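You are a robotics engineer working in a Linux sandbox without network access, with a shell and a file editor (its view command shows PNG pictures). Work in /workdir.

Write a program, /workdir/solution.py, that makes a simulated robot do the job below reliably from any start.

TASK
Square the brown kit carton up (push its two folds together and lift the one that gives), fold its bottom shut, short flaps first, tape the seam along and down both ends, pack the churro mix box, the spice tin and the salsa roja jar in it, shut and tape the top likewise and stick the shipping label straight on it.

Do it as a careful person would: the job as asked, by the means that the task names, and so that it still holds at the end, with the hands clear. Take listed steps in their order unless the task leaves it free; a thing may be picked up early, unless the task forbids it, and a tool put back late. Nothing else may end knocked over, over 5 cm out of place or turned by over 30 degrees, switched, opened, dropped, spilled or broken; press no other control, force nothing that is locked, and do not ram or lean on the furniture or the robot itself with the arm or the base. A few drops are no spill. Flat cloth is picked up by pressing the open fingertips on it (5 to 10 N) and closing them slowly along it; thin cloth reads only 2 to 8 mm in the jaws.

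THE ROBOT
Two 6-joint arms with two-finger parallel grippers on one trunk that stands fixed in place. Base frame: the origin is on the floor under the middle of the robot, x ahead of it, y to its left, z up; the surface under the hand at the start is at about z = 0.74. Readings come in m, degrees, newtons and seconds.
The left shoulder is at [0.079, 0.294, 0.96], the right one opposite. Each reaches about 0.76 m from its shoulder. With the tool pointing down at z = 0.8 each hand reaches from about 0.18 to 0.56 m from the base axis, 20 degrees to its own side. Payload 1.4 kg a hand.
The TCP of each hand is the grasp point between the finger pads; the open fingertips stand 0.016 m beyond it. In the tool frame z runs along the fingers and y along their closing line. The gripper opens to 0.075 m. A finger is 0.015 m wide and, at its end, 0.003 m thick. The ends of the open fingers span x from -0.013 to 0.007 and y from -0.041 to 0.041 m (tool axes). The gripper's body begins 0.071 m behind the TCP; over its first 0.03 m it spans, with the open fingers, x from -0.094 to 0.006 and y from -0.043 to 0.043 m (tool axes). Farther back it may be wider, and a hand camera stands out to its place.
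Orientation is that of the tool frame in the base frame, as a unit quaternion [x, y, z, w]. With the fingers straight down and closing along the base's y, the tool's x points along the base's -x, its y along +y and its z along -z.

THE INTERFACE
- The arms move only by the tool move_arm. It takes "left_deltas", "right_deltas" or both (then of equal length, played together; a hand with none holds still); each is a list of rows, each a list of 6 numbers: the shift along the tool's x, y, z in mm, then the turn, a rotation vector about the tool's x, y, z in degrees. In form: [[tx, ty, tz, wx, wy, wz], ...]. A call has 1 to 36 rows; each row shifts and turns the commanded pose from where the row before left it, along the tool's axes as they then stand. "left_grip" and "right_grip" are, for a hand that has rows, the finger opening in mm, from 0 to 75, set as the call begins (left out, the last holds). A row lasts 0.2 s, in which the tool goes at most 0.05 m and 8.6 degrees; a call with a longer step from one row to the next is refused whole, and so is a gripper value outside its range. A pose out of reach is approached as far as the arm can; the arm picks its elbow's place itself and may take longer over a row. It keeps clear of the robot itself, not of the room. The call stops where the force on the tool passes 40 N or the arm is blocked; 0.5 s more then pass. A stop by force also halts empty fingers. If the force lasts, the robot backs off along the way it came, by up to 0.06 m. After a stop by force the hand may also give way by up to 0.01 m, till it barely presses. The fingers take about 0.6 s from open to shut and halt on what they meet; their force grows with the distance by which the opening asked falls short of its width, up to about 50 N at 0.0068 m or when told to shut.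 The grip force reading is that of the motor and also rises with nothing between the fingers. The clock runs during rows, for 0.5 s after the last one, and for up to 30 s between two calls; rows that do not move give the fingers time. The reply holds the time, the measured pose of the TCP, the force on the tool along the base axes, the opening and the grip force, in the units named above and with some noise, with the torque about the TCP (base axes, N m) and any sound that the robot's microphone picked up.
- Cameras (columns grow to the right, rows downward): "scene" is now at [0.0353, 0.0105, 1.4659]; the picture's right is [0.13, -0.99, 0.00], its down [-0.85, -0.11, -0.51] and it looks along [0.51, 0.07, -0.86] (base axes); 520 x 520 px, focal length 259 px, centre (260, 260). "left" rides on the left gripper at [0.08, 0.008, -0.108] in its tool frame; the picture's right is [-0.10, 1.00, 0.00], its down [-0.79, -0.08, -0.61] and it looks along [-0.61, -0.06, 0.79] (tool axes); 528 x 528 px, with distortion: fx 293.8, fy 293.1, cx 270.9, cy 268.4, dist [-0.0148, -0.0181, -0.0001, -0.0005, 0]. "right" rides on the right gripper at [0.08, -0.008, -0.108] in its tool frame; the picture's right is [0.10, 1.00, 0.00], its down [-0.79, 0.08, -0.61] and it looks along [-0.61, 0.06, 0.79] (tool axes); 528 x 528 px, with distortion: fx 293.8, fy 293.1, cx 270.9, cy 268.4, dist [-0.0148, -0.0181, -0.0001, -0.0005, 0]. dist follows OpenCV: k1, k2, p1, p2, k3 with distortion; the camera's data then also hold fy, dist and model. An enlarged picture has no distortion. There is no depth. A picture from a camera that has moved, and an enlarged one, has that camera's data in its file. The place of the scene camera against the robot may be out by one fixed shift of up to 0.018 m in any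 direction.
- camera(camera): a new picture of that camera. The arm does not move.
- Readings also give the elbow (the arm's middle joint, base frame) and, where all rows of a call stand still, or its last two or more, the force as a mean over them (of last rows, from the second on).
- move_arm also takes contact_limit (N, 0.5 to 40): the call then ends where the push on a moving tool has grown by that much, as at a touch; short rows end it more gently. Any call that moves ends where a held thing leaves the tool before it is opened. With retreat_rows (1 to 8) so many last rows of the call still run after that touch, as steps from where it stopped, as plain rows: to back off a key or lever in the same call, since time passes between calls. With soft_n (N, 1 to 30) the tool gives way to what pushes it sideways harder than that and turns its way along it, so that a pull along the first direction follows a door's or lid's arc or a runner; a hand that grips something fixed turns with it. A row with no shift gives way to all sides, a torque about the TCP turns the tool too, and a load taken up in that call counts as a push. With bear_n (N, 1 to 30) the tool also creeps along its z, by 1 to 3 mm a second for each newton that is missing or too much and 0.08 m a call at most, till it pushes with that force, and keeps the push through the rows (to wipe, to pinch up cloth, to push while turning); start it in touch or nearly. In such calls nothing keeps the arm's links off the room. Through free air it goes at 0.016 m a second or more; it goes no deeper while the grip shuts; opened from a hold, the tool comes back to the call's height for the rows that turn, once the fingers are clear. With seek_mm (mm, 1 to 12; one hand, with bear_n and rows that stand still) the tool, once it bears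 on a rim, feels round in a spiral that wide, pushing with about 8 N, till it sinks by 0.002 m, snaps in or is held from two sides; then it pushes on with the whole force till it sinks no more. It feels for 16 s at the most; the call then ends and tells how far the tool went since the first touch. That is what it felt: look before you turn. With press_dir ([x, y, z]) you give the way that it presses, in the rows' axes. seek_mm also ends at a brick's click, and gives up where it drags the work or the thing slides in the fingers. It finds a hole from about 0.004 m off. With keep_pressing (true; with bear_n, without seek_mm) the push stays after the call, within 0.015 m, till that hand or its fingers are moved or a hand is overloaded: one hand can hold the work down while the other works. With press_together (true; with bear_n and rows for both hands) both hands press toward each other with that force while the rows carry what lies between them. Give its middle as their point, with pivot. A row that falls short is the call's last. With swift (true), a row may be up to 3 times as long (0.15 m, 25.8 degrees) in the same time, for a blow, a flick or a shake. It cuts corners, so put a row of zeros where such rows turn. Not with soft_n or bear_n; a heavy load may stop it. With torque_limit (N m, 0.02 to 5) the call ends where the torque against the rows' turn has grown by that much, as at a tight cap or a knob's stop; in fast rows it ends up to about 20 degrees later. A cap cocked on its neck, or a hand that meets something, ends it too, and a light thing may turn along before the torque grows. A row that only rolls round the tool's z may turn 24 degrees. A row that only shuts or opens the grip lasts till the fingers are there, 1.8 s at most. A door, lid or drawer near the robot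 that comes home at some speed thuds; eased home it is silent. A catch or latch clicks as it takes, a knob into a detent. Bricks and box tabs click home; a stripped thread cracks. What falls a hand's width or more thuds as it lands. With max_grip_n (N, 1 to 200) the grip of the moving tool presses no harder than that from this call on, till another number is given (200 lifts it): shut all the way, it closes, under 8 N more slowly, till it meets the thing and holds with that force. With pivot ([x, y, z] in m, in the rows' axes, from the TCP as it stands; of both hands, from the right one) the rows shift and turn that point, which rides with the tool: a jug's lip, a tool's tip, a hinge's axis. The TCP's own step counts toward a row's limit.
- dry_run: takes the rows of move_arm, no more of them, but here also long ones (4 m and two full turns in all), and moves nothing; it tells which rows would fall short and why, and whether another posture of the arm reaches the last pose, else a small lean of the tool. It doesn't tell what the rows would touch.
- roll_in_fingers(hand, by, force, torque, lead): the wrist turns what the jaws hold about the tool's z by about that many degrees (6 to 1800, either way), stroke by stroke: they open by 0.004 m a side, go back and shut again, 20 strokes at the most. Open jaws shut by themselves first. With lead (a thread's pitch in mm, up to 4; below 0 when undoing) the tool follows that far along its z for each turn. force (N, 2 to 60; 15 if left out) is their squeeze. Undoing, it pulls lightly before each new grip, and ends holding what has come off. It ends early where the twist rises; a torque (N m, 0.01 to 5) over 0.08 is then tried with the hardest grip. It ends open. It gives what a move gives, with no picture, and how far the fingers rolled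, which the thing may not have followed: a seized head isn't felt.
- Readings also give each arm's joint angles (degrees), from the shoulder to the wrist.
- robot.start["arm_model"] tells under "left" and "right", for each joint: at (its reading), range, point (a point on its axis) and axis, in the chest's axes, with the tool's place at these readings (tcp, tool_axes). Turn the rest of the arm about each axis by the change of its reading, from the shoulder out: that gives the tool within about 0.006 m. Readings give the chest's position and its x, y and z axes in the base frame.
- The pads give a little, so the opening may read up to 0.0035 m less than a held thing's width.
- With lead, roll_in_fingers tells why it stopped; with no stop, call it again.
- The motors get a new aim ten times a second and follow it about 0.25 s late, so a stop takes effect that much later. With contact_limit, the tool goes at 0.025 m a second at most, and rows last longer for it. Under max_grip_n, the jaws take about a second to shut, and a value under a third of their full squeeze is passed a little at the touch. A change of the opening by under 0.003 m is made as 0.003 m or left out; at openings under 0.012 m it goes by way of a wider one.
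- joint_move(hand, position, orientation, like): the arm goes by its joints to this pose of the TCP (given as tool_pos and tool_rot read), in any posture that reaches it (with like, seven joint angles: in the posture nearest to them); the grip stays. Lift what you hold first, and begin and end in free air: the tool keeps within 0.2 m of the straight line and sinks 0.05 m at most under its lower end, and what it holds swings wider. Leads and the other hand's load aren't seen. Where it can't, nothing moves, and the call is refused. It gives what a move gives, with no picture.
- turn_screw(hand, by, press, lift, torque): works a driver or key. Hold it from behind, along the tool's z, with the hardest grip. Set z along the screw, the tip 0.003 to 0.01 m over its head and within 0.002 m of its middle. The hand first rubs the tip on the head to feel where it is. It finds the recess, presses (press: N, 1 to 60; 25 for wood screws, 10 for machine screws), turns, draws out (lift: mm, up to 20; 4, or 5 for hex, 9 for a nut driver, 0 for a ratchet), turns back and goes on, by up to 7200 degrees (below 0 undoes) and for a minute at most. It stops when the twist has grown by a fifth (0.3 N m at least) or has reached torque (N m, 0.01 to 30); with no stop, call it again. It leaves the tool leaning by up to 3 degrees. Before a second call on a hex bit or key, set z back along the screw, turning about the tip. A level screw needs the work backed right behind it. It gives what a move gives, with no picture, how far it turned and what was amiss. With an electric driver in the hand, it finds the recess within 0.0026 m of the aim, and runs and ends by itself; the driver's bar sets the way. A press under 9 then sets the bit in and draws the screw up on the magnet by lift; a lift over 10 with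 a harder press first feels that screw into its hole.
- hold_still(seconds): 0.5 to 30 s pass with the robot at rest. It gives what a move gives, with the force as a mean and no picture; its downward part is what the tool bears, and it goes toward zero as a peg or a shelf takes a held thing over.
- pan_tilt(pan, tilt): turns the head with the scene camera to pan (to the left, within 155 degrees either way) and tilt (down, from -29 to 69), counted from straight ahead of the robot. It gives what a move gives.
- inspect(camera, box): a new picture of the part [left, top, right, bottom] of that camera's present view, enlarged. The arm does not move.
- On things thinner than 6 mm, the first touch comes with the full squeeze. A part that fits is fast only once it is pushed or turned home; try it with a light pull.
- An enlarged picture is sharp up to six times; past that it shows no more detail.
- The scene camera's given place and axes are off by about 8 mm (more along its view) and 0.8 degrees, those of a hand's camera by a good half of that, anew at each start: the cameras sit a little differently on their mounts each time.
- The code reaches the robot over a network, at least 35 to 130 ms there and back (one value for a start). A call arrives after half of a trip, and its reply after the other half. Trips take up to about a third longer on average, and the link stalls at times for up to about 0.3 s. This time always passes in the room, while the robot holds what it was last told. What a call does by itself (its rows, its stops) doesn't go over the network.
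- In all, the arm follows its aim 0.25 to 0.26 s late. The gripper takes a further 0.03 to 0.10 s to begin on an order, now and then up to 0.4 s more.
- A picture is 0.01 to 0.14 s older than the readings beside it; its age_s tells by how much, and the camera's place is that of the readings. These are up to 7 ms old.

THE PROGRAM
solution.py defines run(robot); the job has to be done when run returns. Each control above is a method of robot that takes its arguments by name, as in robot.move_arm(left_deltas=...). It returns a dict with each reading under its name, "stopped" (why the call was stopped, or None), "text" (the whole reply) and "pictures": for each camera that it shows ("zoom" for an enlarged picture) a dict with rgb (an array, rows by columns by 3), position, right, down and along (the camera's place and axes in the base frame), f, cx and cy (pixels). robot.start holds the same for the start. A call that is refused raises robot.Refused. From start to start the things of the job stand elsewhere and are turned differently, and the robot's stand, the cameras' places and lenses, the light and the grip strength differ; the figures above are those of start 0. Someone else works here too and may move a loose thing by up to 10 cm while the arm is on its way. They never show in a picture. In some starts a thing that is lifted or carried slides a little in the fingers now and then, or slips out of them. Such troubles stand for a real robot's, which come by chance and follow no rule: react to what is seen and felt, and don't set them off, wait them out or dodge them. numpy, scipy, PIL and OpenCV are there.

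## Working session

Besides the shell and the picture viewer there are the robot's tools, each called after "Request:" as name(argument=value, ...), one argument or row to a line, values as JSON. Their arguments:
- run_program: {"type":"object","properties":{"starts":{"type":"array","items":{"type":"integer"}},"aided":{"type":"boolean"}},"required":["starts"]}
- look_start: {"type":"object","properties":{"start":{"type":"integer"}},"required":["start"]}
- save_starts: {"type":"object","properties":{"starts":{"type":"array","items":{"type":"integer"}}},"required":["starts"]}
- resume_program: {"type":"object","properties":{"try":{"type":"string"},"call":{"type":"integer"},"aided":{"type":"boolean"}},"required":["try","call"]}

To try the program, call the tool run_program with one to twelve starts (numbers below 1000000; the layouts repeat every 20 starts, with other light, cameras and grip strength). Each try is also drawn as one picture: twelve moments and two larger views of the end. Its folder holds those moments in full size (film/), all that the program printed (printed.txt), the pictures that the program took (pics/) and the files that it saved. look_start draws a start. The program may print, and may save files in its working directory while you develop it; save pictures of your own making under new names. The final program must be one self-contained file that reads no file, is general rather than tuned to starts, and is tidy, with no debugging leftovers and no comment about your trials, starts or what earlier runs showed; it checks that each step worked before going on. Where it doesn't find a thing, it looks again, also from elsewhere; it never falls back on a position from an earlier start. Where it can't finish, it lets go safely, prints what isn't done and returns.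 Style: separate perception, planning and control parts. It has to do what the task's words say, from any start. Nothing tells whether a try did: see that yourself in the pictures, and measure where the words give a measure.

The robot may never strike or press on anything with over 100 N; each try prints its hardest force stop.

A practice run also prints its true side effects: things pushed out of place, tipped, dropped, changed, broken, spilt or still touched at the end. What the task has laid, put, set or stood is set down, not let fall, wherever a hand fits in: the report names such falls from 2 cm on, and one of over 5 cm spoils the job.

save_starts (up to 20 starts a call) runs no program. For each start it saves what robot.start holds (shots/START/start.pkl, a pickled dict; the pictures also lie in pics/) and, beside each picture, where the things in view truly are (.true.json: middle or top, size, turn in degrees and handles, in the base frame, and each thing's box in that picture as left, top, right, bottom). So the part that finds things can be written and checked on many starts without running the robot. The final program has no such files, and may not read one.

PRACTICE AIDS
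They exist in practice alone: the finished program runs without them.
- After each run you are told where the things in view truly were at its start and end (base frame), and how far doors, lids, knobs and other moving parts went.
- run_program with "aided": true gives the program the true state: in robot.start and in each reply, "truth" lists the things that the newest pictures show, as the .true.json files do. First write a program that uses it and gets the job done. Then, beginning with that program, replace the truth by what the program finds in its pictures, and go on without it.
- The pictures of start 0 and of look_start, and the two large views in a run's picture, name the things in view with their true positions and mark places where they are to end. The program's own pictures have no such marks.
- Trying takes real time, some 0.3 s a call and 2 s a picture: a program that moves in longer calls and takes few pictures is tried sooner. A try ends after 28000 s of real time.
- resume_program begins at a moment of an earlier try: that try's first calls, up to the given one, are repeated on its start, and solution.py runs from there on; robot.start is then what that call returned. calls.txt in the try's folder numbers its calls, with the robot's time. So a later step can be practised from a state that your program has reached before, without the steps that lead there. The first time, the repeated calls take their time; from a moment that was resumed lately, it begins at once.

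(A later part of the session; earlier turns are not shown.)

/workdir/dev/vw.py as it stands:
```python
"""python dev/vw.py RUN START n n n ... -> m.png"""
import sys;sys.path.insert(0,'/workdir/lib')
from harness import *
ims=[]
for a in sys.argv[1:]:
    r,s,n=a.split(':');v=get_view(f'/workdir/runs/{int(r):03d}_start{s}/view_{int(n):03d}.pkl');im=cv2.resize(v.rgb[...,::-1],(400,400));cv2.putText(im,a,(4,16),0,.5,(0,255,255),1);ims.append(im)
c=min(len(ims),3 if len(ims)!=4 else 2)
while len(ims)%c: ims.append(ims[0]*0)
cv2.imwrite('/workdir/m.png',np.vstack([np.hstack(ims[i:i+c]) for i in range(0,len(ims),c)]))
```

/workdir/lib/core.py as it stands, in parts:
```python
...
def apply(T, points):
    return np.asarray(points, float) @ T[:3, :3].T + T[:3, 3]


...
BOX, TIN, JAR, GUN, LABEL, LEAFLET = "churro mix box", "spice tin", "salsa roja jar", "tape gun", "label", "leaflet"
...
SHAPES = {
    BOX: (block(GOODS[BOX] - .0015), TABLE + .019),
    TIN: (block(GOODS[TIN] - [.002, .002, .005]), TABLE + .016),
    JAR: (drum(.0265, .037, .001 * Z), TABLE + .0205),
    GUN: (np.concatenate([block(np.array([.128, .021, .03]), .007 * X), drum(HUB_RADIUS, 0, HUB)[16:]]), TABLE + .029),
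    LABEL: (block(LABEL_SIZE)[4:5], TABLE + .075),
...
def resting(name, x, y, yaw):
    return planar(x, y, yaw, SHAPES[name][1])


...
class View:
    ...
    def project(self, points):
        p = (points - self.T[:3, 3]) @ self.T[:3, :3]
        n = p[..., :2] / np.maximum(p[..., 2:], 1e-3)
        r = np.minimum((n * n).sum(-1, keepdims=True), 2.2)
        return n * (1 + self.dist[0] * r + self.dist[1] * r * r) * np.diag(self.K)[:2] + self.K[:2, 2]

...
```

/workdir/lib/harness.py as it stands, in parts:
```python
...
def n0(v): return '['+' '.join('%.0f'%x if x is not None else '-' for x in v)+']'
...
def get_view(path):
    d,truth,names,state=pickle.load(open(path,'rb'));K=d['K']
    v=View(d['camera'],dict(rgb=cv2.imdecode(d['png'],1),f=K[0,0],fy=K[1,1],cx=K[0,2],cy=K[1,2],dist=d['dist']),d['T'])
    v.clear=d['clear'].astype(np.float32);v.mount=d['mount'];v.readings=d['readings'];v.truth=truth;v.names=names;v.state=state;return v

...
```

View /workdir/m.png

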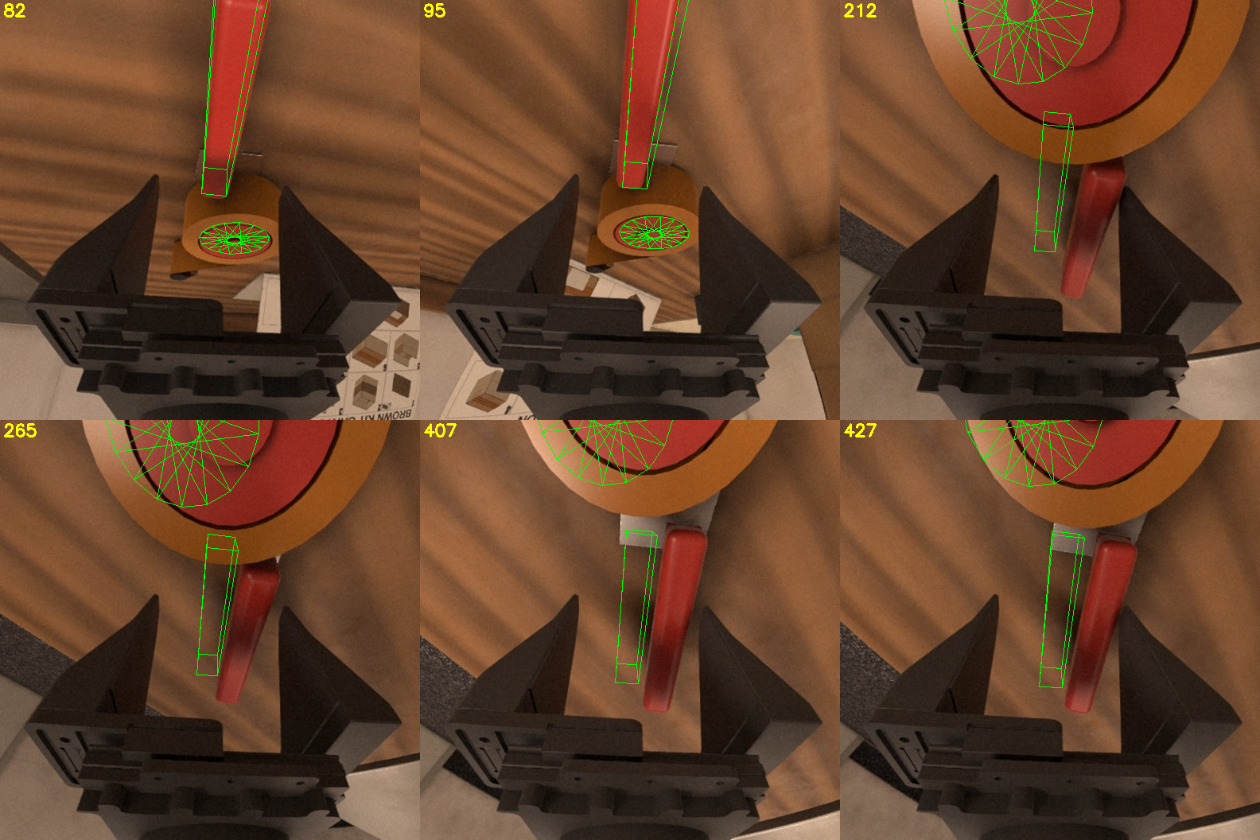

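```bash
cd /workdir; cat lib/harness.py | sed -n 1,200p; cat src/40_calibration.py
```

```text
"""dev harness: logging, checkpoints for resume"""
import os,re,sys,time,pickle,contextlib,traceback,glob
import numpy as np, cv2
from core import *
np.set_printoptions(precision=3,suppress=True,linewidth=200)
class Spy:
    def __init__(s,robot,n=0): s.r=robot;s.start=robot.start;s.Refused=robot.Refused;s.n=n;s.truth={};s.clock=0;s.see(robot.start)
    seen={}
    def odd(s,l):
        k=re.sub(r'[-\d.]+','',l)[:40];s.seen[k]=s.seen.get(k,0)+1
        if s.seen[k]<=2 or 'heard' in l: print(f'[{s.n}]  text:',l[:150])
    def see(s,rep):
        s.clock=rep.get('clock',s.clock)
        t=rep.get('truth') or []
        if isinstance(t,dict): t=t.get('things',[])
        for x in t: s.truth[x['name']]=x
    def __getattr__(s,name):
        f=getattr(s.r,name)
        def call(**k):
            try: rep=f(**k)
            finally: s.n+=1
            s.see(rep)
            if rep.get('stopped'):
                print('  !stopped',name,rep['stopped'])
                with open('stops.txt','a') as g: print(s.n,name,{a:(np.round(b,1).tolist() if isinstance(b,list) else b) for a,b in k.items()},'\n',rep['text'],file=g)
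            if name=='dry_run' and 'other arm' in rep['text']: print(f'[{s.n}]  crowded',[f.name for f in traceback.extract_stack()][-5:-3],re.findall(r'row \d+: [^;)]*',rep['text'])[:1])
            elif name in('move_arm','joint_move','hold_still'):
                for l in rep['text'].splitlines():
                    if 'heard' in l and 'rip' not in l or not re.match(r'\s*(left|right|clock|chest|head|heard|pic|scene|truth|stopped|time|$)',l,re.I): s.odd(l)
            return rep
        return call
SPY=None;DRY=False
def start_no():
    m=re.search(r'start(\d+)',os.getcwd());return int(m.group(1)) if m else -1
def say(*a): print(f'[{SPY.n} {SPY.clock:.0f}s]',*a)
def save(job,tag):
    r=job.rig.robot;job.rig.robot=None
    pickle.dump((job,SPY.n,SPY.truth),open(f'ck_{tag}.pkl','wb'));job.rig.robot=r
def load(path):
    job,SPY.n,SPY.truth=pickle.load(open(path,'rb'));job.rig.robot=SPY
    if not hasattr(job.rig,'routes'): job.rig.routes={h:[] for h in HANDS}
    if not hasattr(job,'taped'): job.taped=0;job.labelled=False;job.rig.shares=dict.fromkeys(HANDS,1.)
    if DRY:
        m=SPY.r;m.job=job;Bench.belief=lambda b:b.carton and b.carton.faces();rig=job.rig;m.T={h:rig.tool(h) for h in HANDS};m.th.update(job.poses);m.w=dict(rig.widths)
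        for h,l in rig.loads.items(): m.held[h]=l and (l.name,l.T)
        rig.calibration=Calibration();rig.commanded=dict(m.T);rig.read(m.reply());rig.scene=m.start['pictures']['scene']
    elif 'left_tool_pos' in SPY.start: job.rig.read(SPY.start)
    return job
def snap(job,p,r=.2,tag=''):
    v=job.rig.view('scene',CORNERS*r*[1,1,.5]+p);cv2.imwrite(f'snap_{SPY.n:03d}{tag}.png',v.rgb[...,::-1]);return v
def tr(name,*keys):
    t=SPY.truth.get(name)
    return t and [t.get(k) for k in keys or ('centre','yaw','tilt')]
def flaps(end):
    return [SPY.truth.get(f'brown kit carton {w} {end} flap',{}).get('now') for w in WALLS]
def corner():
    for k,t in SPY.truth.items():
        if 'left wall' in k: return t['now']
        if 'back wall' in k: return 180-t['now']
def main(robot,body):
    global SPY
    SPY=Spy(robot)
    with open('log.txt','w',buffering=1) as f, contextlib.redirect_stdout(f):
        try: body(SPY)
        except Exception: traceback.print_exc(limit=-4,file=f)
        say('end')
TRACE=None
def n0(v): return '['+' '.join('%.0f'%x if x is not None else '-' for x in v)+']'
def trace(job):
    """logs every move to trace.txt"""
    global TRACE,JOB
    JOB=job;keep_views()
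    TRACE=open('trace.txt','a',buffering=1);send=Rig.send
    def logged(rig,commands,*a,**k):
        names=[f.name for f in traceback.extract_stack()[:-1] if f.name not in('send','logged','main','run','<module>')][-3:]
        before=dict(rig.commanded)
        try: send(rig,commands,*a,**k)
        except Stopped as e:
            if not DRY and 'left the tool' not in str(e):
                pickle.dump((before,commands,rig.reply|{'pictures':0}),open(f'stop_{SPY.n}.pkl','wb'));rig.view('scene')
                for h in commands: rig.view(h)
            raise
        finally:
            G=job.carton.ground[:3,:3] if job.carton else np.eye(3);t=''
            for h in [h for h in HANDS if h in commands or rig.aims[h].force.any()]:
                A=rig.aims[h];t+=f" {h[0].upper()}{'' if rig.shares[h]==1 else '*%.2f'%rig.shares[h]} lag{n0((apply(rig.tool(h),A.at)-apply(A.T,A.at))@G*1e3)} F{n0(np.array(rig.reply[h+'_contact_force'])@G)} w{rig.widths[h]*1e3:.0f}"
            c=tr('brown kit carton');end='top' if job.carton and job.carton.stance==ON_BOTTOM else 'bottom'
            snd=' '.join(re.findall(r'[^.\n]*(?:heard|ound:|microphone)[^.\n]*',rig.reply['text']))
            if c: t+=f" | {n0(np.array(c[0])*1e3)} {c[1]:.0f} {c[2]} c{corner() or 0:.0f} {n0(flaps(end))}"
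            print(f"{SPY.n} {SPY.clock:.0f}s {'/'.join(names)}{t} {snd} {rig.reply['stopped'] or ''}",file=TRACE)
            if 'lay_label' in names and LEFT in commands and not DRY and 'shift' not in names and 'rest' not in names:
                print('   label',tr('shipping label','centre','yaw','tilt'),'tip',n0(apply(rig.tool(LEFT),fingertip())*1e3),file=TRACE)
                rig.view(LEFT);rig.view('scene',apply(rig.tool(LEFT),CORNERS*.1))
    Rig.send=logged
def hsnap(job,hand,tag='h'): cv2.imwrite(f'snap_{SPY.n+1:03d}{tag}.png',job.rig.view(hand).rgb[...,::-1])
def true_carton(job):
    t=tr('brown kit carton')
    if not t: return job.carton
    c=job.carton;yaw=c.place[2]+wrap(t[1]-c.place[2],180);p=np.array(t[0])[:2]
    n=heading(yaw+90)[:2];p=p+.077*n*np.sign((c.place[:2]-p)@n);return c.but(place=(p[0],p[1],yaw))
def true_gun(job):
    """corrects the load pose by the truth (gun not flat)"""
    rig=job.rig;g=SPY.truth['red tape gun'];T=rig.tool(RIGHT)@rig.loads[RIGHT].T;h,c=apply(inv(T),[g['handles'][0],g['centre']])
    a=unit([.094,.017,0]);b=unit(c-h);ax=np.cross(a,b);D=pose(h,turn(np.degrees(ax)));say('gun error',n0(h*1e3),n0(np.degrees(ax)));rig.loads[RIGHT].T=rig.loads[RIGHT].T@D
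def look_at(hand,target,facing,solids,other,dist=(.45,.65)):
    r=np.random.default_rng(0);S=unit(r.normal(0,1,(20000,3)));S=S[(S@facing<-.25)&(S[:,2]<-.1)&(S[:,0]<.35)]
    P=np.array([placed(frame(s,unit(r.normal(0,1,3)))@frame(unit([-.7,0,.79]),X).T,EYE,target-r.uniform(*dist)*s) for s in S]);m=merit(hand,P[:,None],hand_balls(OPEN),solids,.03);P,S=P[m>.5],S[m>.5]
    d=apart(arm_balls(hand,inverse(hand,P)[0],hand_balls(OPEN)),other);k=np.argmax(np.minimum(d,.05)*20-.5*np.abs(S@facing+.65));say('look',S[k],d[k]);return P[k]
def hzoom(job,hand,p,r):
    rig=job.rig
    if not hasattr(rig,'hv') or hand not in rig.hv: rig.hv={hand:rig.view(hand)}
    v=rig.hv[hand];v.readings=dict(rig.readings);v.T=rig.calibration.camera_pose(v);uv=v.project(np.array([p]))[0];d=np.linalg.norm(p-v.T[:3,3]);k=int(293*r/d);uv=np.clip(uv,k,527-k)
    pic=rig.robot.inspect(camera=hand,box=[int(uv[0]-k),int(uv[1]-k),int(uv[0]+k),int(uv[1]+k)])['pictures']['zoom'];cv2.imwrite(f'snap_{SPY.n:03d}h.png',pic['rgb'][...,::-1])
def watch(job):
    """logs the roller's steps"""
    for name in ('bear','sight'):
        def wrapd(r,*a,f=getattr(Roller,name),name=name,**k):
            out=f(r,*a,**k);rig=r.rig;c=r.carton;G=rig.tool(RIGHT)@rig.loads[RIGHT].T;g=SPY.truth.get('red tape gun');t=''
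            if g:
                tc=true_carton(job);h,m=np.array(g['handles'][0]),np.array(g['centre']);d=m-apply(G,[.094,.017,0]);t=n0(apply(inv(tc.lid),apply(G,ROLLER)+d+(d-(h-G[:3,3]))*1.4)*1e3)+' box'+n0((tc.place-c.place)*[1e3,1e3,1])
            say(name,n0(np.multiply(a,[1e3,1,1][:len(a)])),'%.0f'%(1e3*(out or 0)),'RIP'*rig.heard('rip'),'at',n0(apply(inv(c.lid),apply(G,ROLLER)+r.error(G))*1e3),'true',t,'F',n0(rig.exerted(RIGHT)@c.lid[:3,:3]),'e',n0(r.error(G)@c.lid[:3,:3]*1e3));return out
        setattr(Roller,name,wrapd)
def ends(job):
    rig=job.rig;c=job.carton
    for h in HANDS:
        rig.travel({h:look_at(h,apply(c.lid,[-END*SIDE[h],0,-.02]),-SIDE[h]*c.lid[:3,0],job.room.without(),rig.body(OTHER[h]),(.25,.4))},{h:OPEN});hsnap(job,h,h[0]);job.rest(h)
    snap(job,c.lid[:3,3])

def keep_views():
    """saves each view with its pose and the truth, for offline vision work"""
    view=Rig.view
    def logged(rig,*a,**k):
        v=view(rig,*a,**k)
        if not DRY: pickle.dump((dict(camera=v.camera,T=v.T,K=v.K,dist=v.dist,mount=v.mount,readings=v.readings,clear=v.clear.astype(bool),png=cv2.imencode('.png',v.rgb)[1]),SPY.truth,
            [f.name for f in traceback.extract_stack()[:-1]][-4:],JOB and (JOB.carton,JOB.poses)),open(f'view_{SPY.n:03d}.pkl','wb'))
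        return v
    Rig.view=logged
JOB=None
def get_view(path):
    d,truth,names,state=pickle.load(open(path,'rb'));K=d['K']
    v=View(d['camera'],dict(rgb=cv2.imdecode(d['png'],1),f=K[0,0],fy=K[1,1],cx=K[0,2],cy=K[1,2],dist=d['dist']),d['T'])
    v.clear=d['clear'].astype(np.float32);v.mount=d['mount'];v.readings=d['readings'];v.truth=truth;v.names=names;v.state=state;return v

TN={BOX:BOX,TIN:TIN,JAR:JAR,GUN:'red tape gun',LABEL:'shipping label'}
def true_place(job):
    """true place of the carton in the program's convention, and its tilt"""
    t=tr('brown kit carton')
    if not t: return None
    if t[0][2]<.76: return np.array([*t[0][:2],t[1]])
    if job.carton.stance==LYING: return np.array([*t[0][:2],job.carton.place[2]+wrap(t[1]-job.carton.place[2],180)])
    return true_carton(job).place
def spy_on(job):
    """logs failures, sightings and picks"""
    def wrap_(cls,name,after):
        f=getattr(cls,name)
        def g(s,*a,**k):
            out=f(s,*a,**k);after(s,out,*a);return out
        setattr(cls,name,g)
    def sighted(b,out,*a):
        c,fit=out;t=true_place(b);who=[f.name for f in traceback.extract_stack()[:-2] if f.name not in('g','attempt','see_carton','main','body','run','<module>','h')][-2:]
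        say(' see','/'.join(who),'%.2f'%fit,c.stance[:9],n0(c.place*[1e3,1e3,1]),'c%.0f'%c.corner,n0([*c.short,*c.long]),'err',t is not None and n0((c.place-t)*[1e3,1e3,1]),'c%.0f'%(corner() or 0),n0(flaps('top' if c.stance==ON_BOTTOM else 'bottom')))
    def confirmed(b,out,name,*a):
        t=SPY.truth.get(TN[name]);p=place_of(b.poses[name]) if name in b.poses else np.zeros(3)
        say(' confirm',name[:5],out,n0(p*[1e3,1e3,1]),t and n0([*((p[:2]-(t['handles'][0] if name==GUN else t['centre'])[:2])*1e3),wrap(p[2]-t['yaw'],180)*(name!=JAR)]))
    wrap_(Job,'label_on_carton',lambda b,o:say(' label at',o is not None and n0(o*[1e3,1e3,1]),tr('shipping label','centre','yaw','tilt')));wrap_(Bench,'sight_carton',sighted);wrap_(Bench,'confirm',confirmed);wrap_(Bench,'find',lambda b,o,n,*a:confirmed(b,'found',n))
    init=Failure.__init__
    def failed(e,*a):
        init(e,*a);who=[f.name for f in traceback.extract_stack()[:-1] if f.name not in('g','attempt','main','body','run','<module>','send','logged')][-4:]
        if who[-1]!='find_route': say('FAIL','/'.join(who),str(a[0])[:110])
    Failure.__init__=failed
def whole(robot,resume=None,first=0,last=99):
    Bench.belief=lambda b:b.carton and b.carton.faces()
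    b=load(resume) if resume else Job(robot)
    trace(b);watch(b);spy_on(b)
    if DRY: robot.r.job=b
    try:
        for k,step in list(enumerate(b.steps()))[first:last]:
            b.attempt(*step[1:]);say('DONE',k,step[0]);save(b,str(k))
            if k in(3,8,9) and not DRY: snap(b,b.carton.lid[:3,3],.16)
    except Failure: traceback.print_exc(limit=-3,file=sys.stdout)
    if last==99:
        b.let_go()
        if GUN in b.homes: b.return_gun()
        b.let_go()
        if b.carton.stance==ON_BOTTOM and not DRY: ends(b)
    return b


# ======================================================================================
# Perception: calibration of the arms and cameras on the things on the table
# ======================================================================================

SEEN_TIP = np.array([.003, .0398, .016])  # the point of an open finger's outline, in the tool frame


def nudge(values):
    return pose(values[:3], turn(values[3:]))


def softened(misfit, scale):
    """A misfit that counts less and less beyond the scale."""
    return np.sign(misfit) * scale * np.sqrt(np.log1p((misfit / scale) ** 2))


class Calibration:
    """By how much the joints' readings and the cameras' given poses are off."""

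    SPREAD = np.r_[[.01] * 3, [.55] * 3, ([.6] * 3 + [1.6] * 3 + [.004] * 3 + [.35] * 3) * 2]

    def __init__(self, values=np.zeros(30)):
        self.values = values
        self.offsets = {LEFT: values[6:12], RIGHT: values[18:24]}
        self.errors = {"scene": nudge(values[:6]), LEFT: nudge(values[12:18]), RIGHT: nudge(values[24:30])}

    def camera_pose(self, view):
        T = view.mount @ self.errors[view.camera]
        if view.camera == "scene":
            return T
        return forward(view.camera, view.readings[view.camera] + self.offsets[view.camera]) @ T


def find_fingertips(views):
    """The two pixels at which the open fingers of a hand end, from that hand's views."""
    view, zoom, half = views[0], 4, 26
    tips = []
    for finger in (-1, 1):
        guess = view.project(apply(view.T @ inv(view.mount), SEEN_TIP * [1, finger, 1]))
        u, v = guess.astype(int) - half
        crops = np.array([w.rgb[v:v + 2 * half, u:u + 2 * half, 0] for w in views], np.float32)
        crops /= np.median(crops[:, :half // 2], axis=(1, 2))[:, None, None]
        crop = cv2.resize(np.percentile(crops, 65, axis=0), None, fx=zoom, fy=zoom, interpolation=cv2.INTER_CUBIC)
        level = (np.percentile(crop, 4) + np.median(crop[:half * zoom // 2])) / 2
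        _, labels, stats, _ = cv2.connectedComponentsWithStats((crop < level).astype(np.uint8))
        rows, columns = np.nonzero(labels == 1 + stats[1:, cv2.CC_STAT_AREA].argmax())
        tips.append([u + (columns[rows <= rows.min() + zoom].mean() + .5) / zoom, v + rows.min() / zoom])
    return np.array(tips)


def align_view(view, place):
    """Turns and shifts a view until the flat carton at this place lies on its image."""
    def outline(margin):
        corners = np.array([(-.11 - margin, -.124 - margin, .009), (.258 + margin, -.124 - margin, .009),
                            (.258 + margin, .124 + margin, .009), (-.11 - margin, .124 + margin, .009)])
        ring = np.concatenate([np.linspace(corners[k - 1], corners[k], 12) for k in range(4)])
        return apply(planar(*place, TABLE), ring)

    points = np.concatenate([outline(m) for m in (-.005, -.015, -.035, .005, .015, .035)])
    signs = np.repeat([1, -1], len(points) // 2)
    eye, random = view.T[:3, 3], np.random.default_rng(0)
    best, spread = np.zeros(3), 8.
    for _ in range(5):
        turns = np.vstack([best, best + random.uniform(-spread, spread, (300, 3))])
        paint, clear = view.look("card", points + np.cross(np.radians(turns)[:, None], points - eye))
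        best, spread = turns[((paint - .5) * clear * signs).sum(1).argmax()], spread * .4
    view.T = pose(eye, turn(-best) @ view.T[:3, :3])


def calibrate(views, carton, things):
    """Fits joint offsets, camera poses and the places of all things to the edges in all views."""
    names = list(things)
    models = [(flat_carton_faces, "card")] + [(lambda v, n=n: thing_faces(n, v), COLOURS[n]) for n in names]
    start = np.r_[np.zeros(30), carton, np.ravel([things[n] for n in names])]
    spread = np.r_[Calibration.SPREAD, [.05, .05, 10] * len(models)]
    by_hand = {hand: [view for view in views if view.camera == hand] for hand in HANDS}
    tips = {hand: find_fingertips(by_hand[hand]) for hand in HANDS}
    for view in by_hand[LEFT] + by_hand[RIGHT]:
        align_view(view, carton)

    def set_views(values):
        calibration = Calibration(values[:30])
        for view in views:
            view.T = calibration.camera_pose(view)
        return calibration, [model(place) for (model, _), place in zip(models, values[30:].reshape(-1, 3))]

    def misfit(values):
        calibration, faces = set_views(values)
        off = []
        for hand, (view, *_) in by_hand.items():
            tool = view.T @ inv(view.mount @ calibration.errors[hand])
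            off.append(view.project(apply(tool, SEEN_TIP * [[1, -1, 1], [1, 1, 1]])) - tips[hand])
        return np.concatenate([e.misfit(faces[k]) for k, e in edges]), np.ravel(off)

    def cost(values):
        on_edges, on_tips = misfit(values)
        return np.r_[.15 * softened(on_edges, soft), softened(on_tips, 4), (values - start) / spread]

    values = start.copy()
    for stage, (reach, soft) in enumerate(((.014, 8), (.01, 4), (.014, 6), (.007, 2), (.004, 1.2))):
        places, count = values[30:].reshape(-1, 3), 1 if stage < 2 else len(models)
        if stage == 2:
            for k, name in enumerate(names, 1):
                places[k] = fit_thing(views, name, places[k], (.04, .04, 10))[0]
        edges = [(k, Edges(view, model(places[k]), colour, reach))
                 for k, (model, colour) in enumerate(models[:count]) for view in views]
        edges = [(k, e) for k, e in edges if len(e.found) > 5]
        values = least_squares(cost, values, x_scale=spread, max_nfev=5).x
        calibration, _ = set_views(values)
    places = values[30:].reshape(-1, 3)
    share = np.mean(np.abs(misfit(values)[0]) < 2)
    return calibration, places[0], dict(zip(names, places[1:])), share
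```

```bash
cd /workdir; cat > /tmp/a.py <<'E'
import sys;sys.path.insert(0,'/workdir/lib')
from harness import *
import glob
for p in sorted(glob.glob('/workdir/runs/065_start31/view_*.pkl')):
    v=get_view(p)
    if v.camera==RIGHT and int(p[-7:-4])>80:
        g=v.truth['red tape gun'];print(p[-7:-4],v.names[-3:],v.readings[RIGHT].round(0),g['centre'],g['handles'],g['yaw'],g.get('tilt'), v.T[:3,3].round(3))
E
python /tmp/a.py; grep -n -A25 "^268 " runs/065_start31/stops.txt | grep -E "right|268" | cut -c1-250; grep -n -A25 "^408 " runs/065_start31/stops.txt | grep -E "right|408" | cut -c1-350; python dev/vw.py 65:31:269 65:31:270 65:31:409 65:31:410
```

```text
082 ['move_gun', 'carry', 'take'] [-38.  49.  66.  43.  78. -40.] [0.554, -0.572, 0.769] [[0.462, -0.594, 0.769]] 3.0 0 [ 0.359 -0.612  0.903]
089 ['carry', 'put', 'gun_has_pivoted'] [-36.  56.  56.  45.  79. -37.] [0.559, -0.572, 0.814] [[0.466, -0.594, 0.814]] 3.0 0 [ 0.39  -0.612  0.889]
095 ['move_gun', 'carry', 'put'] [-30.  58.  49.  62.  72. -75.] [0.565, -0.475, 0.769] [[0.512, -0.554, 0.769]] 45.0 0 [ 0.443 -0.62   0.908]
210 ['g', 'sight_carton', 'look_from'] [-18. -36. 119.  62.  57.  30.] [0.565, -0.475, 0.769] [[0.512, -0.554, 0.769]] 45.0 0 [ 0.142 -0.246  1.123]
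212 ['bring_gun', 'take_gun', 'take'] [-29.  63.  37.  73.  93. 106.] [0.565, -0.475, 0.769] [[0.512, -0.554, 0.769]] 45.0 0 [ 0.582 -0.461  0.944]
220 ['logged', 'send', 'logged'] [-30.  60.  44.  70.  93. 107.] [0.562, -0.474, 0.769] [[0.504, -0.549, 0.769]] 42.0 0 [ 0.572 -0.465  0.942]
223 ['travel', 'drive', 'logged'] [-30.  60.  44.  70.  93. 107.] [0.562, -0.474, 0.769] [[0.504, -0.549, 0.769]] 42.0 0 [ 0.572 -0.465  0.942]
263 ['g', 'sight_carton', 'look_from'] [-23. -33. 118.  64.  55.  25.] [0.562, -0.474, 0.769] [[0.504, -0.549, 0.769]] 42.0 0 [ 0.145 -0.261  1.121]
265 ['bring_gun', 'take_gun', 'take'] [-30.  59.  46.  69.  93. 107.] [0.562, -0.474, 0.769] [[0.504, -0.549, 0.769]] 42.0 0 [ 0.572 -0.463  0.939]
270 ['stroke', 'drive', 'logged'] [-32.  69.  33.  60.  91. 105.] [0.562, -0.474, 0.769] [[0.505, -0.55, 0.769]] 43.0 0 [ 0.598 -0.499  0.903]
273 ['stroke', 'drive', 'logged'] [-32.  64.  35.  65.  91. 105.] [0.568, -0.479, 0.769] [[0.518, -0.56, 0.769]] 47.0 0 [ 0.589 -0.494  0.949]
282 ['move_gun', 'carry', 'take'] [-41.  61.  48.  60.  72.  99.] [0.568, -0.479, 0.769] [[0.518, -0.56, 0.769]] 47.0 0 [ 0.539 -0.541  0.956]
286 ['carry', 'put', 'gun_has_pivoted'] [-38.  62.  52.  58.  71.  95.] [0.57, -0.479, 0.813] [[0.519, -0.56, 0.813]] 48.0 1 [ 0.538 -0.508  0.938]
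292 ['move_gun', 'carry', 'put'] [-39.  56.  59.  56.  71.  95.] [0.575, -0.469, 0.769] [[0.523, -0.548, 0.769]] 46.0 0 [ 0.523 -0.51   0.952]
331 ['g', 'sight_carton', 'look_from'] [-14. -33. 119.  59.  59.  34.] [0.575, -0.469, 0.769] [[0.523, -0.548, 0.769]] 46.0 0 [ 0.158 -0.241  1.122]
333 ['bring_gun', 'take_gun', 'take'] [-30.  62.  40.  71.  93. 104.] [0.575, -0.469, 0.769] [[0.523, -0.548, 0.769]] 46.0 0 [ 0.576 -0.462  0.945]
362 ['tape', 'bring_gun', 'gun_has_pivoted'] [ -7. -27. 131. -23.  81.   9.] [0.481, -0.325, 1.094] [[0.481, -0.325, 1.189]] 91.0 90 [ 0.352 -0.312  1.074]
381 ['stroke', 'drive', 'logged'] [-22. -11. 152. -53.  66.  22.] [0.474, -0.369, 0.946] [[0.483, -0.392, 1.038]] 104.0 84 [ 0.336 -0.351  0.941]
397 ['let_go', 'put', 'gun_has_pivoted'] [-34. -12. 139. -38.  55.  21.] [0.475, -0.424, 1.001] [[0.484, -0.447, 1.092]] 103.0 85 [ 0.339 -0.409  0.995]
403 ['recover', 'let_go', 'put'] [-29.  61.  41.  72.  93. 107.] [0.578, -0.473, 0.769] [[0.523, -0.551, 0.769]] 44.0 0 [ 0.578 -0.457  0.943]
407 ['move_gun', 'carry', 'take'] [-35.  61.  45.  64.  82. 102.] [0.578, -0.473, 0.769] [[0.523, -0.551, 0.769]] 44.0 0 [ 0.561 -0.498  0.953]
410 ['stroke', 'drive', 'logged'] [-36.  69.  30.  61.  77. 102.] [0.578, -0.473, 0.769] [[0.523, -0.551, 0.769]] 44.0 0 [ 0.583 -0.523  0.943]
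414 ['stroke', 'drive', 'logged'] [-36.  72.  35.  63.  77. 102.] [0.578, -0.474, 0.769] [[0.525, -0.552, 0.769]] 45.0 0 [ 0.573 -0.517  0.9  ]
420 ['move_gun', 'carry', 'take'] [-34.  57.  52.  48.  64. -75.] [0.58, -0.475, 0.769] [[0.528, -0.555, 0.769]] 46.0 0 [ 0.455 -0.653  0.885]
427 ['move_gun', 'carry', 'take'] [-35.  63.  41.  67.  81.  98.] [0.579, -0.474, 0.769] [[0.525, -0.553, 0.769]] 45.0 0 [ 0.56  -0.492  0.949]
430 ['stroke', 'drive', 'logged'] [-35.  71.  29.  63.  79. 102.] [0.579, -0.474, 0.769] [[0.525, -0.553, 0.769]] 45.0 0 [ 0.585 -0.513  0.931]
434 ['stroke', 'drive', 'logged'] [-35.  71.  35.  67.  80. 102.] [0.579, -0.474, 0.769] [[0.525, -0.553, 0.769]] 45.0 0 [ 0.574 -0.506  0.903]
440 ['return_gun', 'carry', 'take'] [-34.  57.  53.  48.  64. -75.] [0.579, -0.474, 0.769] [[0.525, -0.553, 0.769]] 45.0 0 [ 0.455 -0.651  0.884]
446 ['return_gun', 'carry', 'take'] [-34.  59.  49.  59.  62. -78.] [0.579, -0.474, 0.769] [[0.525, -0.553, 0.769]] 45.0 0 [ 0.439 -0.64   0.876]
455 ['carry', 'put', 'gun_has_pivoted'] [-30.  62.  45.  58.  62. -74.] [0.581, -0.475, 0.816] [[0.527, -0.553, 0.815]] 45.0 1 [ 0.467 -0.617  0.871]
468 ['return_gun', 'carry', 'put'] [-41.  41.  82.  27.  71. -40.] [0.566, -0.573, 0.769] [[0.473, -0.596, 0.769]] 3.0 0 [ 0.341 -0.614  0.881]
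50:268 move_arm {'right_deltas': [[0.1, 1.7, -23.3, 0.0, 0.0, 0.0], [-0.9, -1.4, -22.9, 0.0, 0.0, 0.0], [1.0, 4.3, -22.9, -1.7, 0.5, 0.1]]} 
53-left_tool_rot: [0.594, 0.725, -0.224, 0.268]
60-right_tool_pos: [0.5932, -0.5895, 0.8355]
61-right_tool_rot: [0.919, 0.361, 0.086, 0.134]
62-right_contact_force: [-8.5, 5.0, -2.6]
63-right_moment: [-0.03, -0.08, 0.03]
64-right_gripper_width: 0.0747
65-right_grasp_force: 0.1
66-right_joint angles: [-32.2, 69.3, 0.0, 32.8, 59.6, 91.1, 104.6]
67-right_elbow: [0.286, -0.442, 1.0527]
68-right joints allow a turn about the tool's z of: [10.0, 0.0]
73-stopped in row 2 (right hand): the force on the tool passed its limit at 40 N (the readings are from after the stop); the commanded pose is now the measured one
74-271 move_arm {'max_grip_n': 200, 'right_deltas': [[0.0, 2.0, -23.3, 0.0, 0.0, 0.0], [0.0, 1.9, -23.3, 0.0, 0.0, 0.0], [0.0, 1.9, -23.3, 0.0, 0.0, 0.0]], 'right_grip': 75.0} 
122:408 move_arm {'right_deltas': [[2.3, 16.1, 14.4, -0.1, 0.0, 0.5], [-0.3, 4.0, 14.8, -0.1, 0.0, 0.5], [0.7, 0.1, 21.9, 0.0, 0.0, 0.0], [0.4, -0.8, 22.0, 0.0, 0.0, 0.0], [0.0, 0.0, 0.0, 0.0, 0.0, 0.0]]} 
132-right_tool_pos: [0.594, -0.5938, 0.8648]
133-right_tool_rot: [0.907, 0.367, 0.189, 0.083]
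134-right_contact_force: [-2.3, 1.9, -1.7]
135-right_moment: [0.06, 0.15, 0.07]
136-right_gripper_width: 0.0749
137-right_grasp_force: 0.0
138-right_joint angles: [-36.4, 69.1, 0.0, 30.3, 60.6, 76.7, 102.0]
139-right_elbow: [0.2749, -0.458, 1.0541]
140-right joints allow a turn about the tool's z of: [10.0, 0.0]
145-stopped in row 5 (right hand): the force on the tool passed its limit at 40 N (the readings are from after the stop); the commanded pose is now the measured one
146-411 move_arm {'left_deltas': [[0.0, -0.0, 0.0, 0.0, -0.0, -0.0]], 'right_deltas': [[-0.4, -0.3, 0.5, -0.0, 0.0, 0.1]]} 
```

View /workdir/m.png

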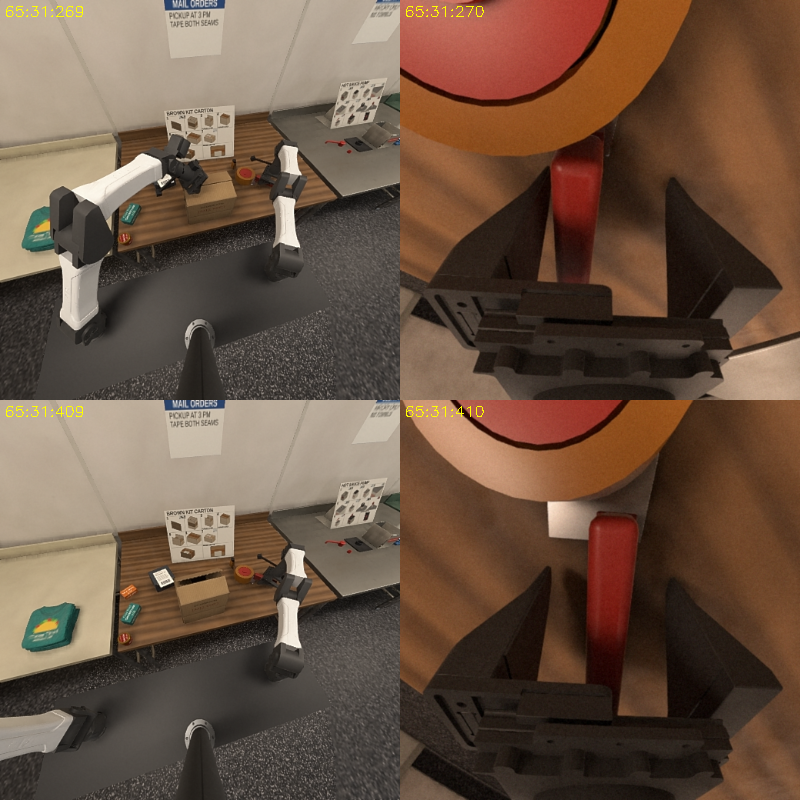

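```bash
cd /workdir; sed -n 1,303p src/30_vision.py | grep -n -E "^def |^class |    def " ; grep -n "def fit_thing" -A32 src/*.py | cut -d- -f2- | cut -c1-170; grep -n "class Edges" -A42 src/30_vision.py | cut -c1-170
```

```text
7:def ramp(value, zero, one):
11:def sample(image, uv):
19:def closed(paint):
24:def rounded(paint):
32:def grown(paint, faint):
38:def picture_pose(picture):
42:class View:
45:    def __init__(self, camera, picture, T):
55:    def project(self, points):
61:    def rays(self, uv):
65:    def distance(self, points):
68:    def hide(self, middles, radii):
75:    def paint(self, colour):
81:    def mix(self, colour):
110:    def hue(self):
113:    def look(self, colour, points):
118:    def channels(self, colour):
127:def nearest_hits(origin, targets, faces):
137:def surface_points(faces):
148:def edge_points(faces):
152:class Edges:
155:    def __init__(self, view, faces, colour, reach):
192:    def points(self, faces):
196:    def search(self, uv, tangent, colour, reach):
219:    def misfit(self, faces):
224:def fit_edges(views, model, colour, start, spread, reaches=(.012, .007, .004)):
230:        def misfit(v):
239:def coverage(probes, colour, places):
252:def all_over(views, faces):
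258:def around_outline(view, faces, place, depths):
272:def search_place(probes, colour, start, spread, rounds=5, count=250):
287:def colour_map(views, colour, height):
293:def peaks(plan, size, count):
src/35_find.py:46:def fit_thing(views, name, guess, spread, lie=FLAT_LIE):
47-    """The place (x, y, yaw) of a thing near a guess, and how well it fits, from 0 to 1."""
48-    colour = COLOURS[name]
49-    if name == GUN:
50-        views = [roll_masked(view, resting(name, *guess) @ lie) for view in views]
51-    place, covered = search_place(all_over(views, thing_faces(name, (0, 0, 0), lie)), colour, guess, spread)
52-    place, share, count = fit_edges(views, lambda v: thing_faces(name, v, lie), colour, place, (.01, .01, 10), (.008, .004))
53-    return place, share * min(1, count / 12) * ramp(covered, .5, .8)
54-
55-
56-def gun_guess(views, spot, point, lie):
57-    """The gun's likeliest place if this point of it lies over the spot."""
58-    guesses = np.array([(*spot, yaw) - rot(Z, yaw) @ apply(lie, point) * [1, 1, 0] for yaw in range(-180, 180, 10)])
59-    handle, roll = thing_faces(GUN, (0, 0, 0), lie)[:6], apply(resting(GUN, 0, 0, 0) @ lie, drum(.05, .05, ROLL))
60-    scores = 2 * coverage(all_over(views, handle), "crimson", guesses)
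61-    return guesses[(scores + sum(coverage(all_over(views, roll), colour, guesses) for colour in ("tape", "crimson"))).argmax()]
62-
63-
64-def find_thing(views, name, allowed, lie=FLAT_LIE):
65-    """Looks for a thing wherever allowed(x, y) holds."""
66-    telltale, size = TELLTALES[name]
67-    best = None, 0
68-    for point in [0 * X] + [HUB] * (name == GUN):
69-        plan = colour_map(views, telltale, SHAPES[name][1] + apply(lie, point)[2]) * allowed(GRID[..., 0], GRID[..., 1])
70-        for spot in peaks(plan, size, 3):
71-            if name == GUN:
72-                guess, spread = gun_guess(views, spot, point, lie), (.03, .03, 15)
73-            else:
74-                guess, spread = (*spot, -90), (.02, .02, 0 if name == JAR and not quarters_rolled(lie) else 90)
75-            place, fit = fit_thing(views, name, guess, spread, lie)
76-            best = max(best, (place, fit * likeness(views, name, place, lie) * allowed(*place[:2])), key=lambda found: found[1])
77-    return best
78-
152:class Edges:
153-    """The places in a view at which the edges of a model were found."""
154-
155-    def __init__(self, view, faces, colour, reach):
156-        self.view = view
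157-        corners = faces.reshape(-1, 3)
158-        first = np.arange(len(corners))
159-        second, behind = first // 4 * 4 + (first + 1) % 4, first // 4 * 4 + (first + 3) % 4
160-        spacing = .014 if colour == "card" else .008
161-        counts = np.maximum(1, np.linalg.norm(corners[second] - corners, axis=1) / spacing).astype(int)
162-        self.first, self.second = first.repeat(counts), second.repeat(counts)
163-        self.share = np.concatenate([(np.arange(n) + .5) / n for n in counts])[:, None]
164-        points = self.points(faces)
165-        along = unit(corners[self.second] - corners[self.first])
166-        inward = unit(corners[behind] - corners).repeat(counts, 0)
167-        uv = view.project(points)
168-        tangent = unit(view.project(points + .001 * along) - uv + 1e-9)
169-        self.normal = tangent[:, ::-1] * [1, -1]
170-        depth = ((view.project(points + .001 * inward) - uv) * self.normal).sum(1)
171-        self.normal *= -np.sign(depth)[:, None]
172-        scale = view.K[0, 0] / view.distance(points)
173-        eye = view.T[:3, 3]
174-        usable = np.abs(depth) > .00025 * scale
175-        usable &= (1 - nearest_hits(eye, points + .002 * inward, faces)) * view.distance(points) < .002
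176-        outside = eye + view.rays(uv + self.normal * .003 * scale[:, None])
177-        beyond = nearest_hits(eye, outside, faces)
178-        if colour == "card":
179-            flush = np.abs(unit(outside - eye) * np.minimum(beyond, 9)[:, None] * np.linalg.norm(outside - eye, axis=1)[:, None]
180-                           + eye - points)
181-            usable &= (flush * np.abs(np.cross(along, inward))).sum(1) > .001
182-        else:
183-            usable &= np.isinf(beyond)
184-        self.found, strength = self.search(uv, tangent, colour, reach * np.maximum(scale, 500))
185-        usable &= strength >= 0
186-        self.expected = usable.sum()
187-        keep = usable & (strength > .12)
188-        for name in ("first", "second", "share", "normal", "found"):
189-            setattr(self, name, getattr(self, name)[keep])
190-        self.scale = np.minimum(scale[keep], 1000) / scale[keep]
191-
192-    def points(self, faces):
193-        corners = faces.reshape(-1, 3)
194-        return corners[self.first] * (1 - self.share) + corners[self.second] * self.share
```

```bash
cd /workdir; cat > /tmp/a.py <<'E'
import sys;sys.path.insert(0,'/workdir/lib')
from harness import *
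ims=[]
for n in (212,220,223,265,270,273,282,292,333,403,407,410,414,427,430,434):
    v=get_view(f'/workdir/runs/065_start31/view_{n:03d}.pkl');im=v.rgb[...,::-1].copy()
    g=v.truth['red tape gun'];G=resting(GUN,g['handles'][0][0]-.015,g['handles'][0][1]-.004,g['yaw'])
    for f in apply(G,SHAPES[GUN][0]): cv2.polylines(im,[v.project(f).astype(np.int32)],True,(0,255,0),1)
    im=cv2.resize(im,(300,300));cv2.putText(im,str(n)+' '+n0(v.readings[RIGHT]),(2,290),0,.45,(0,255,255),1);ims.append(im)
cv2.imwrite('m.png',np.vstack([np.hstack(ims[i:i+4]) for i in range(0,16,4)]))
E
python /tmp/a.py; grep -E "^(21[0-9]|26[3-8]|33[2-9]|34[0-9]|40[3-9]) " runs/065_start31/trace.txt | cut -c1-150
```

```text
211 356s take/travel/drive L lag[5 -5 -4] F[1 -1 17] w57 R lag[1 4 3] F[-2 -4 -0] w75 | [356 -134 866] -90 90 c87 [90 90 90 92]  
213 358s rest/travel/drive L lag[5 -4 -4] F[1 0 17] w57 R lag[-5 -3 -1] F[4 3 2] w75 | [356 -134 866] -90 90 c87 [90 90 90 92]  
264 424s take/travel/drive L lag[3 -3 -3] F[1 -0 17] w48 R lag[-1 3 1] F[-4 -8 -0] w75 | [357 -147 866] -91 90 c87 [90 90 90 92]  
266 426s take/stroke/drive L lag[4 -3 -4] F[1 -0 18] w48 R lag[17 36 58] F[-3 -5 10] w75 | [358 -147 866] -91 90 c87 [90 90 90 92]  
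267 427s take_gun/take/grip L lag[4 -3 -4] F[2 -1 17] w48 R lag[27 52 76] F[-14 -32 13] w73 | [358 -147 866] -91 90 c87 [90 90 90 92]  
332 507s take/travel/drive L lag[3 -3 -4] F[1 -0 17] w48 R lag[1 4 3] F[-5 -8 -1] w75 | [371 -139 866] -85 90 c87 [90 90 90 92]  
334 509s rest/travel/drive L lag[4 -2 -4] F[1 -0 18] w48 R lag[-3 -2 -2] F[3 2 2] w75 | [371 -139 866] -85 90 c87 [90 90 90 92]  
338 514s take/travel/drive L lag[3 -2 -4] F[1 -1 17] w48 R lag[6 8 8] F[-4 -7 0] w75 | [372 -139 866] -85 90 c87 [90 90 90 92]  
340 516s take/stroke/drive L lag[4 -2 -4] F[2 -1 17] w48 R lag[1 2 4] F[1 1 2] w75 | [372 -139 866] -85 90 c87 [90 90 90 92]  
341 517s take_gun/take/grip L lag[4 -2 -4] F[1 0 17] w48 R lag[1 1 3] F[0 1 3] w22 | [372 -139 866] -85 90 c87 [90 90 90 92]  
342 518s take/stroke/drive L lag[3 -2 -4] F[1 -0 16] w48 R lag[-2 3 -0] F[-5 -7 -5] w22 | [372 -139 866] -85 90 c87 [90 90 90 92]  
343 519s bring_gun/travel/drive L lag[3 -2 -4] F[2 -0 18] w48 R lag[203 73 -301] F[-3 -4 -4] w22 | [372 -139 866] -85 90 c87 [90 90 90 92]  
404 577s rest/travel/drive R lag[-5 -4 3] F[3 3 3] w75 | [386 -137 866] -87 90 c87 [53 90 53 92]  
406 580s take/travel/drive R lag[3 1 3] F[-5 -8 -2] w75 | [386 -137 866] -87 90 c87 [53 90 53 92]  
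```

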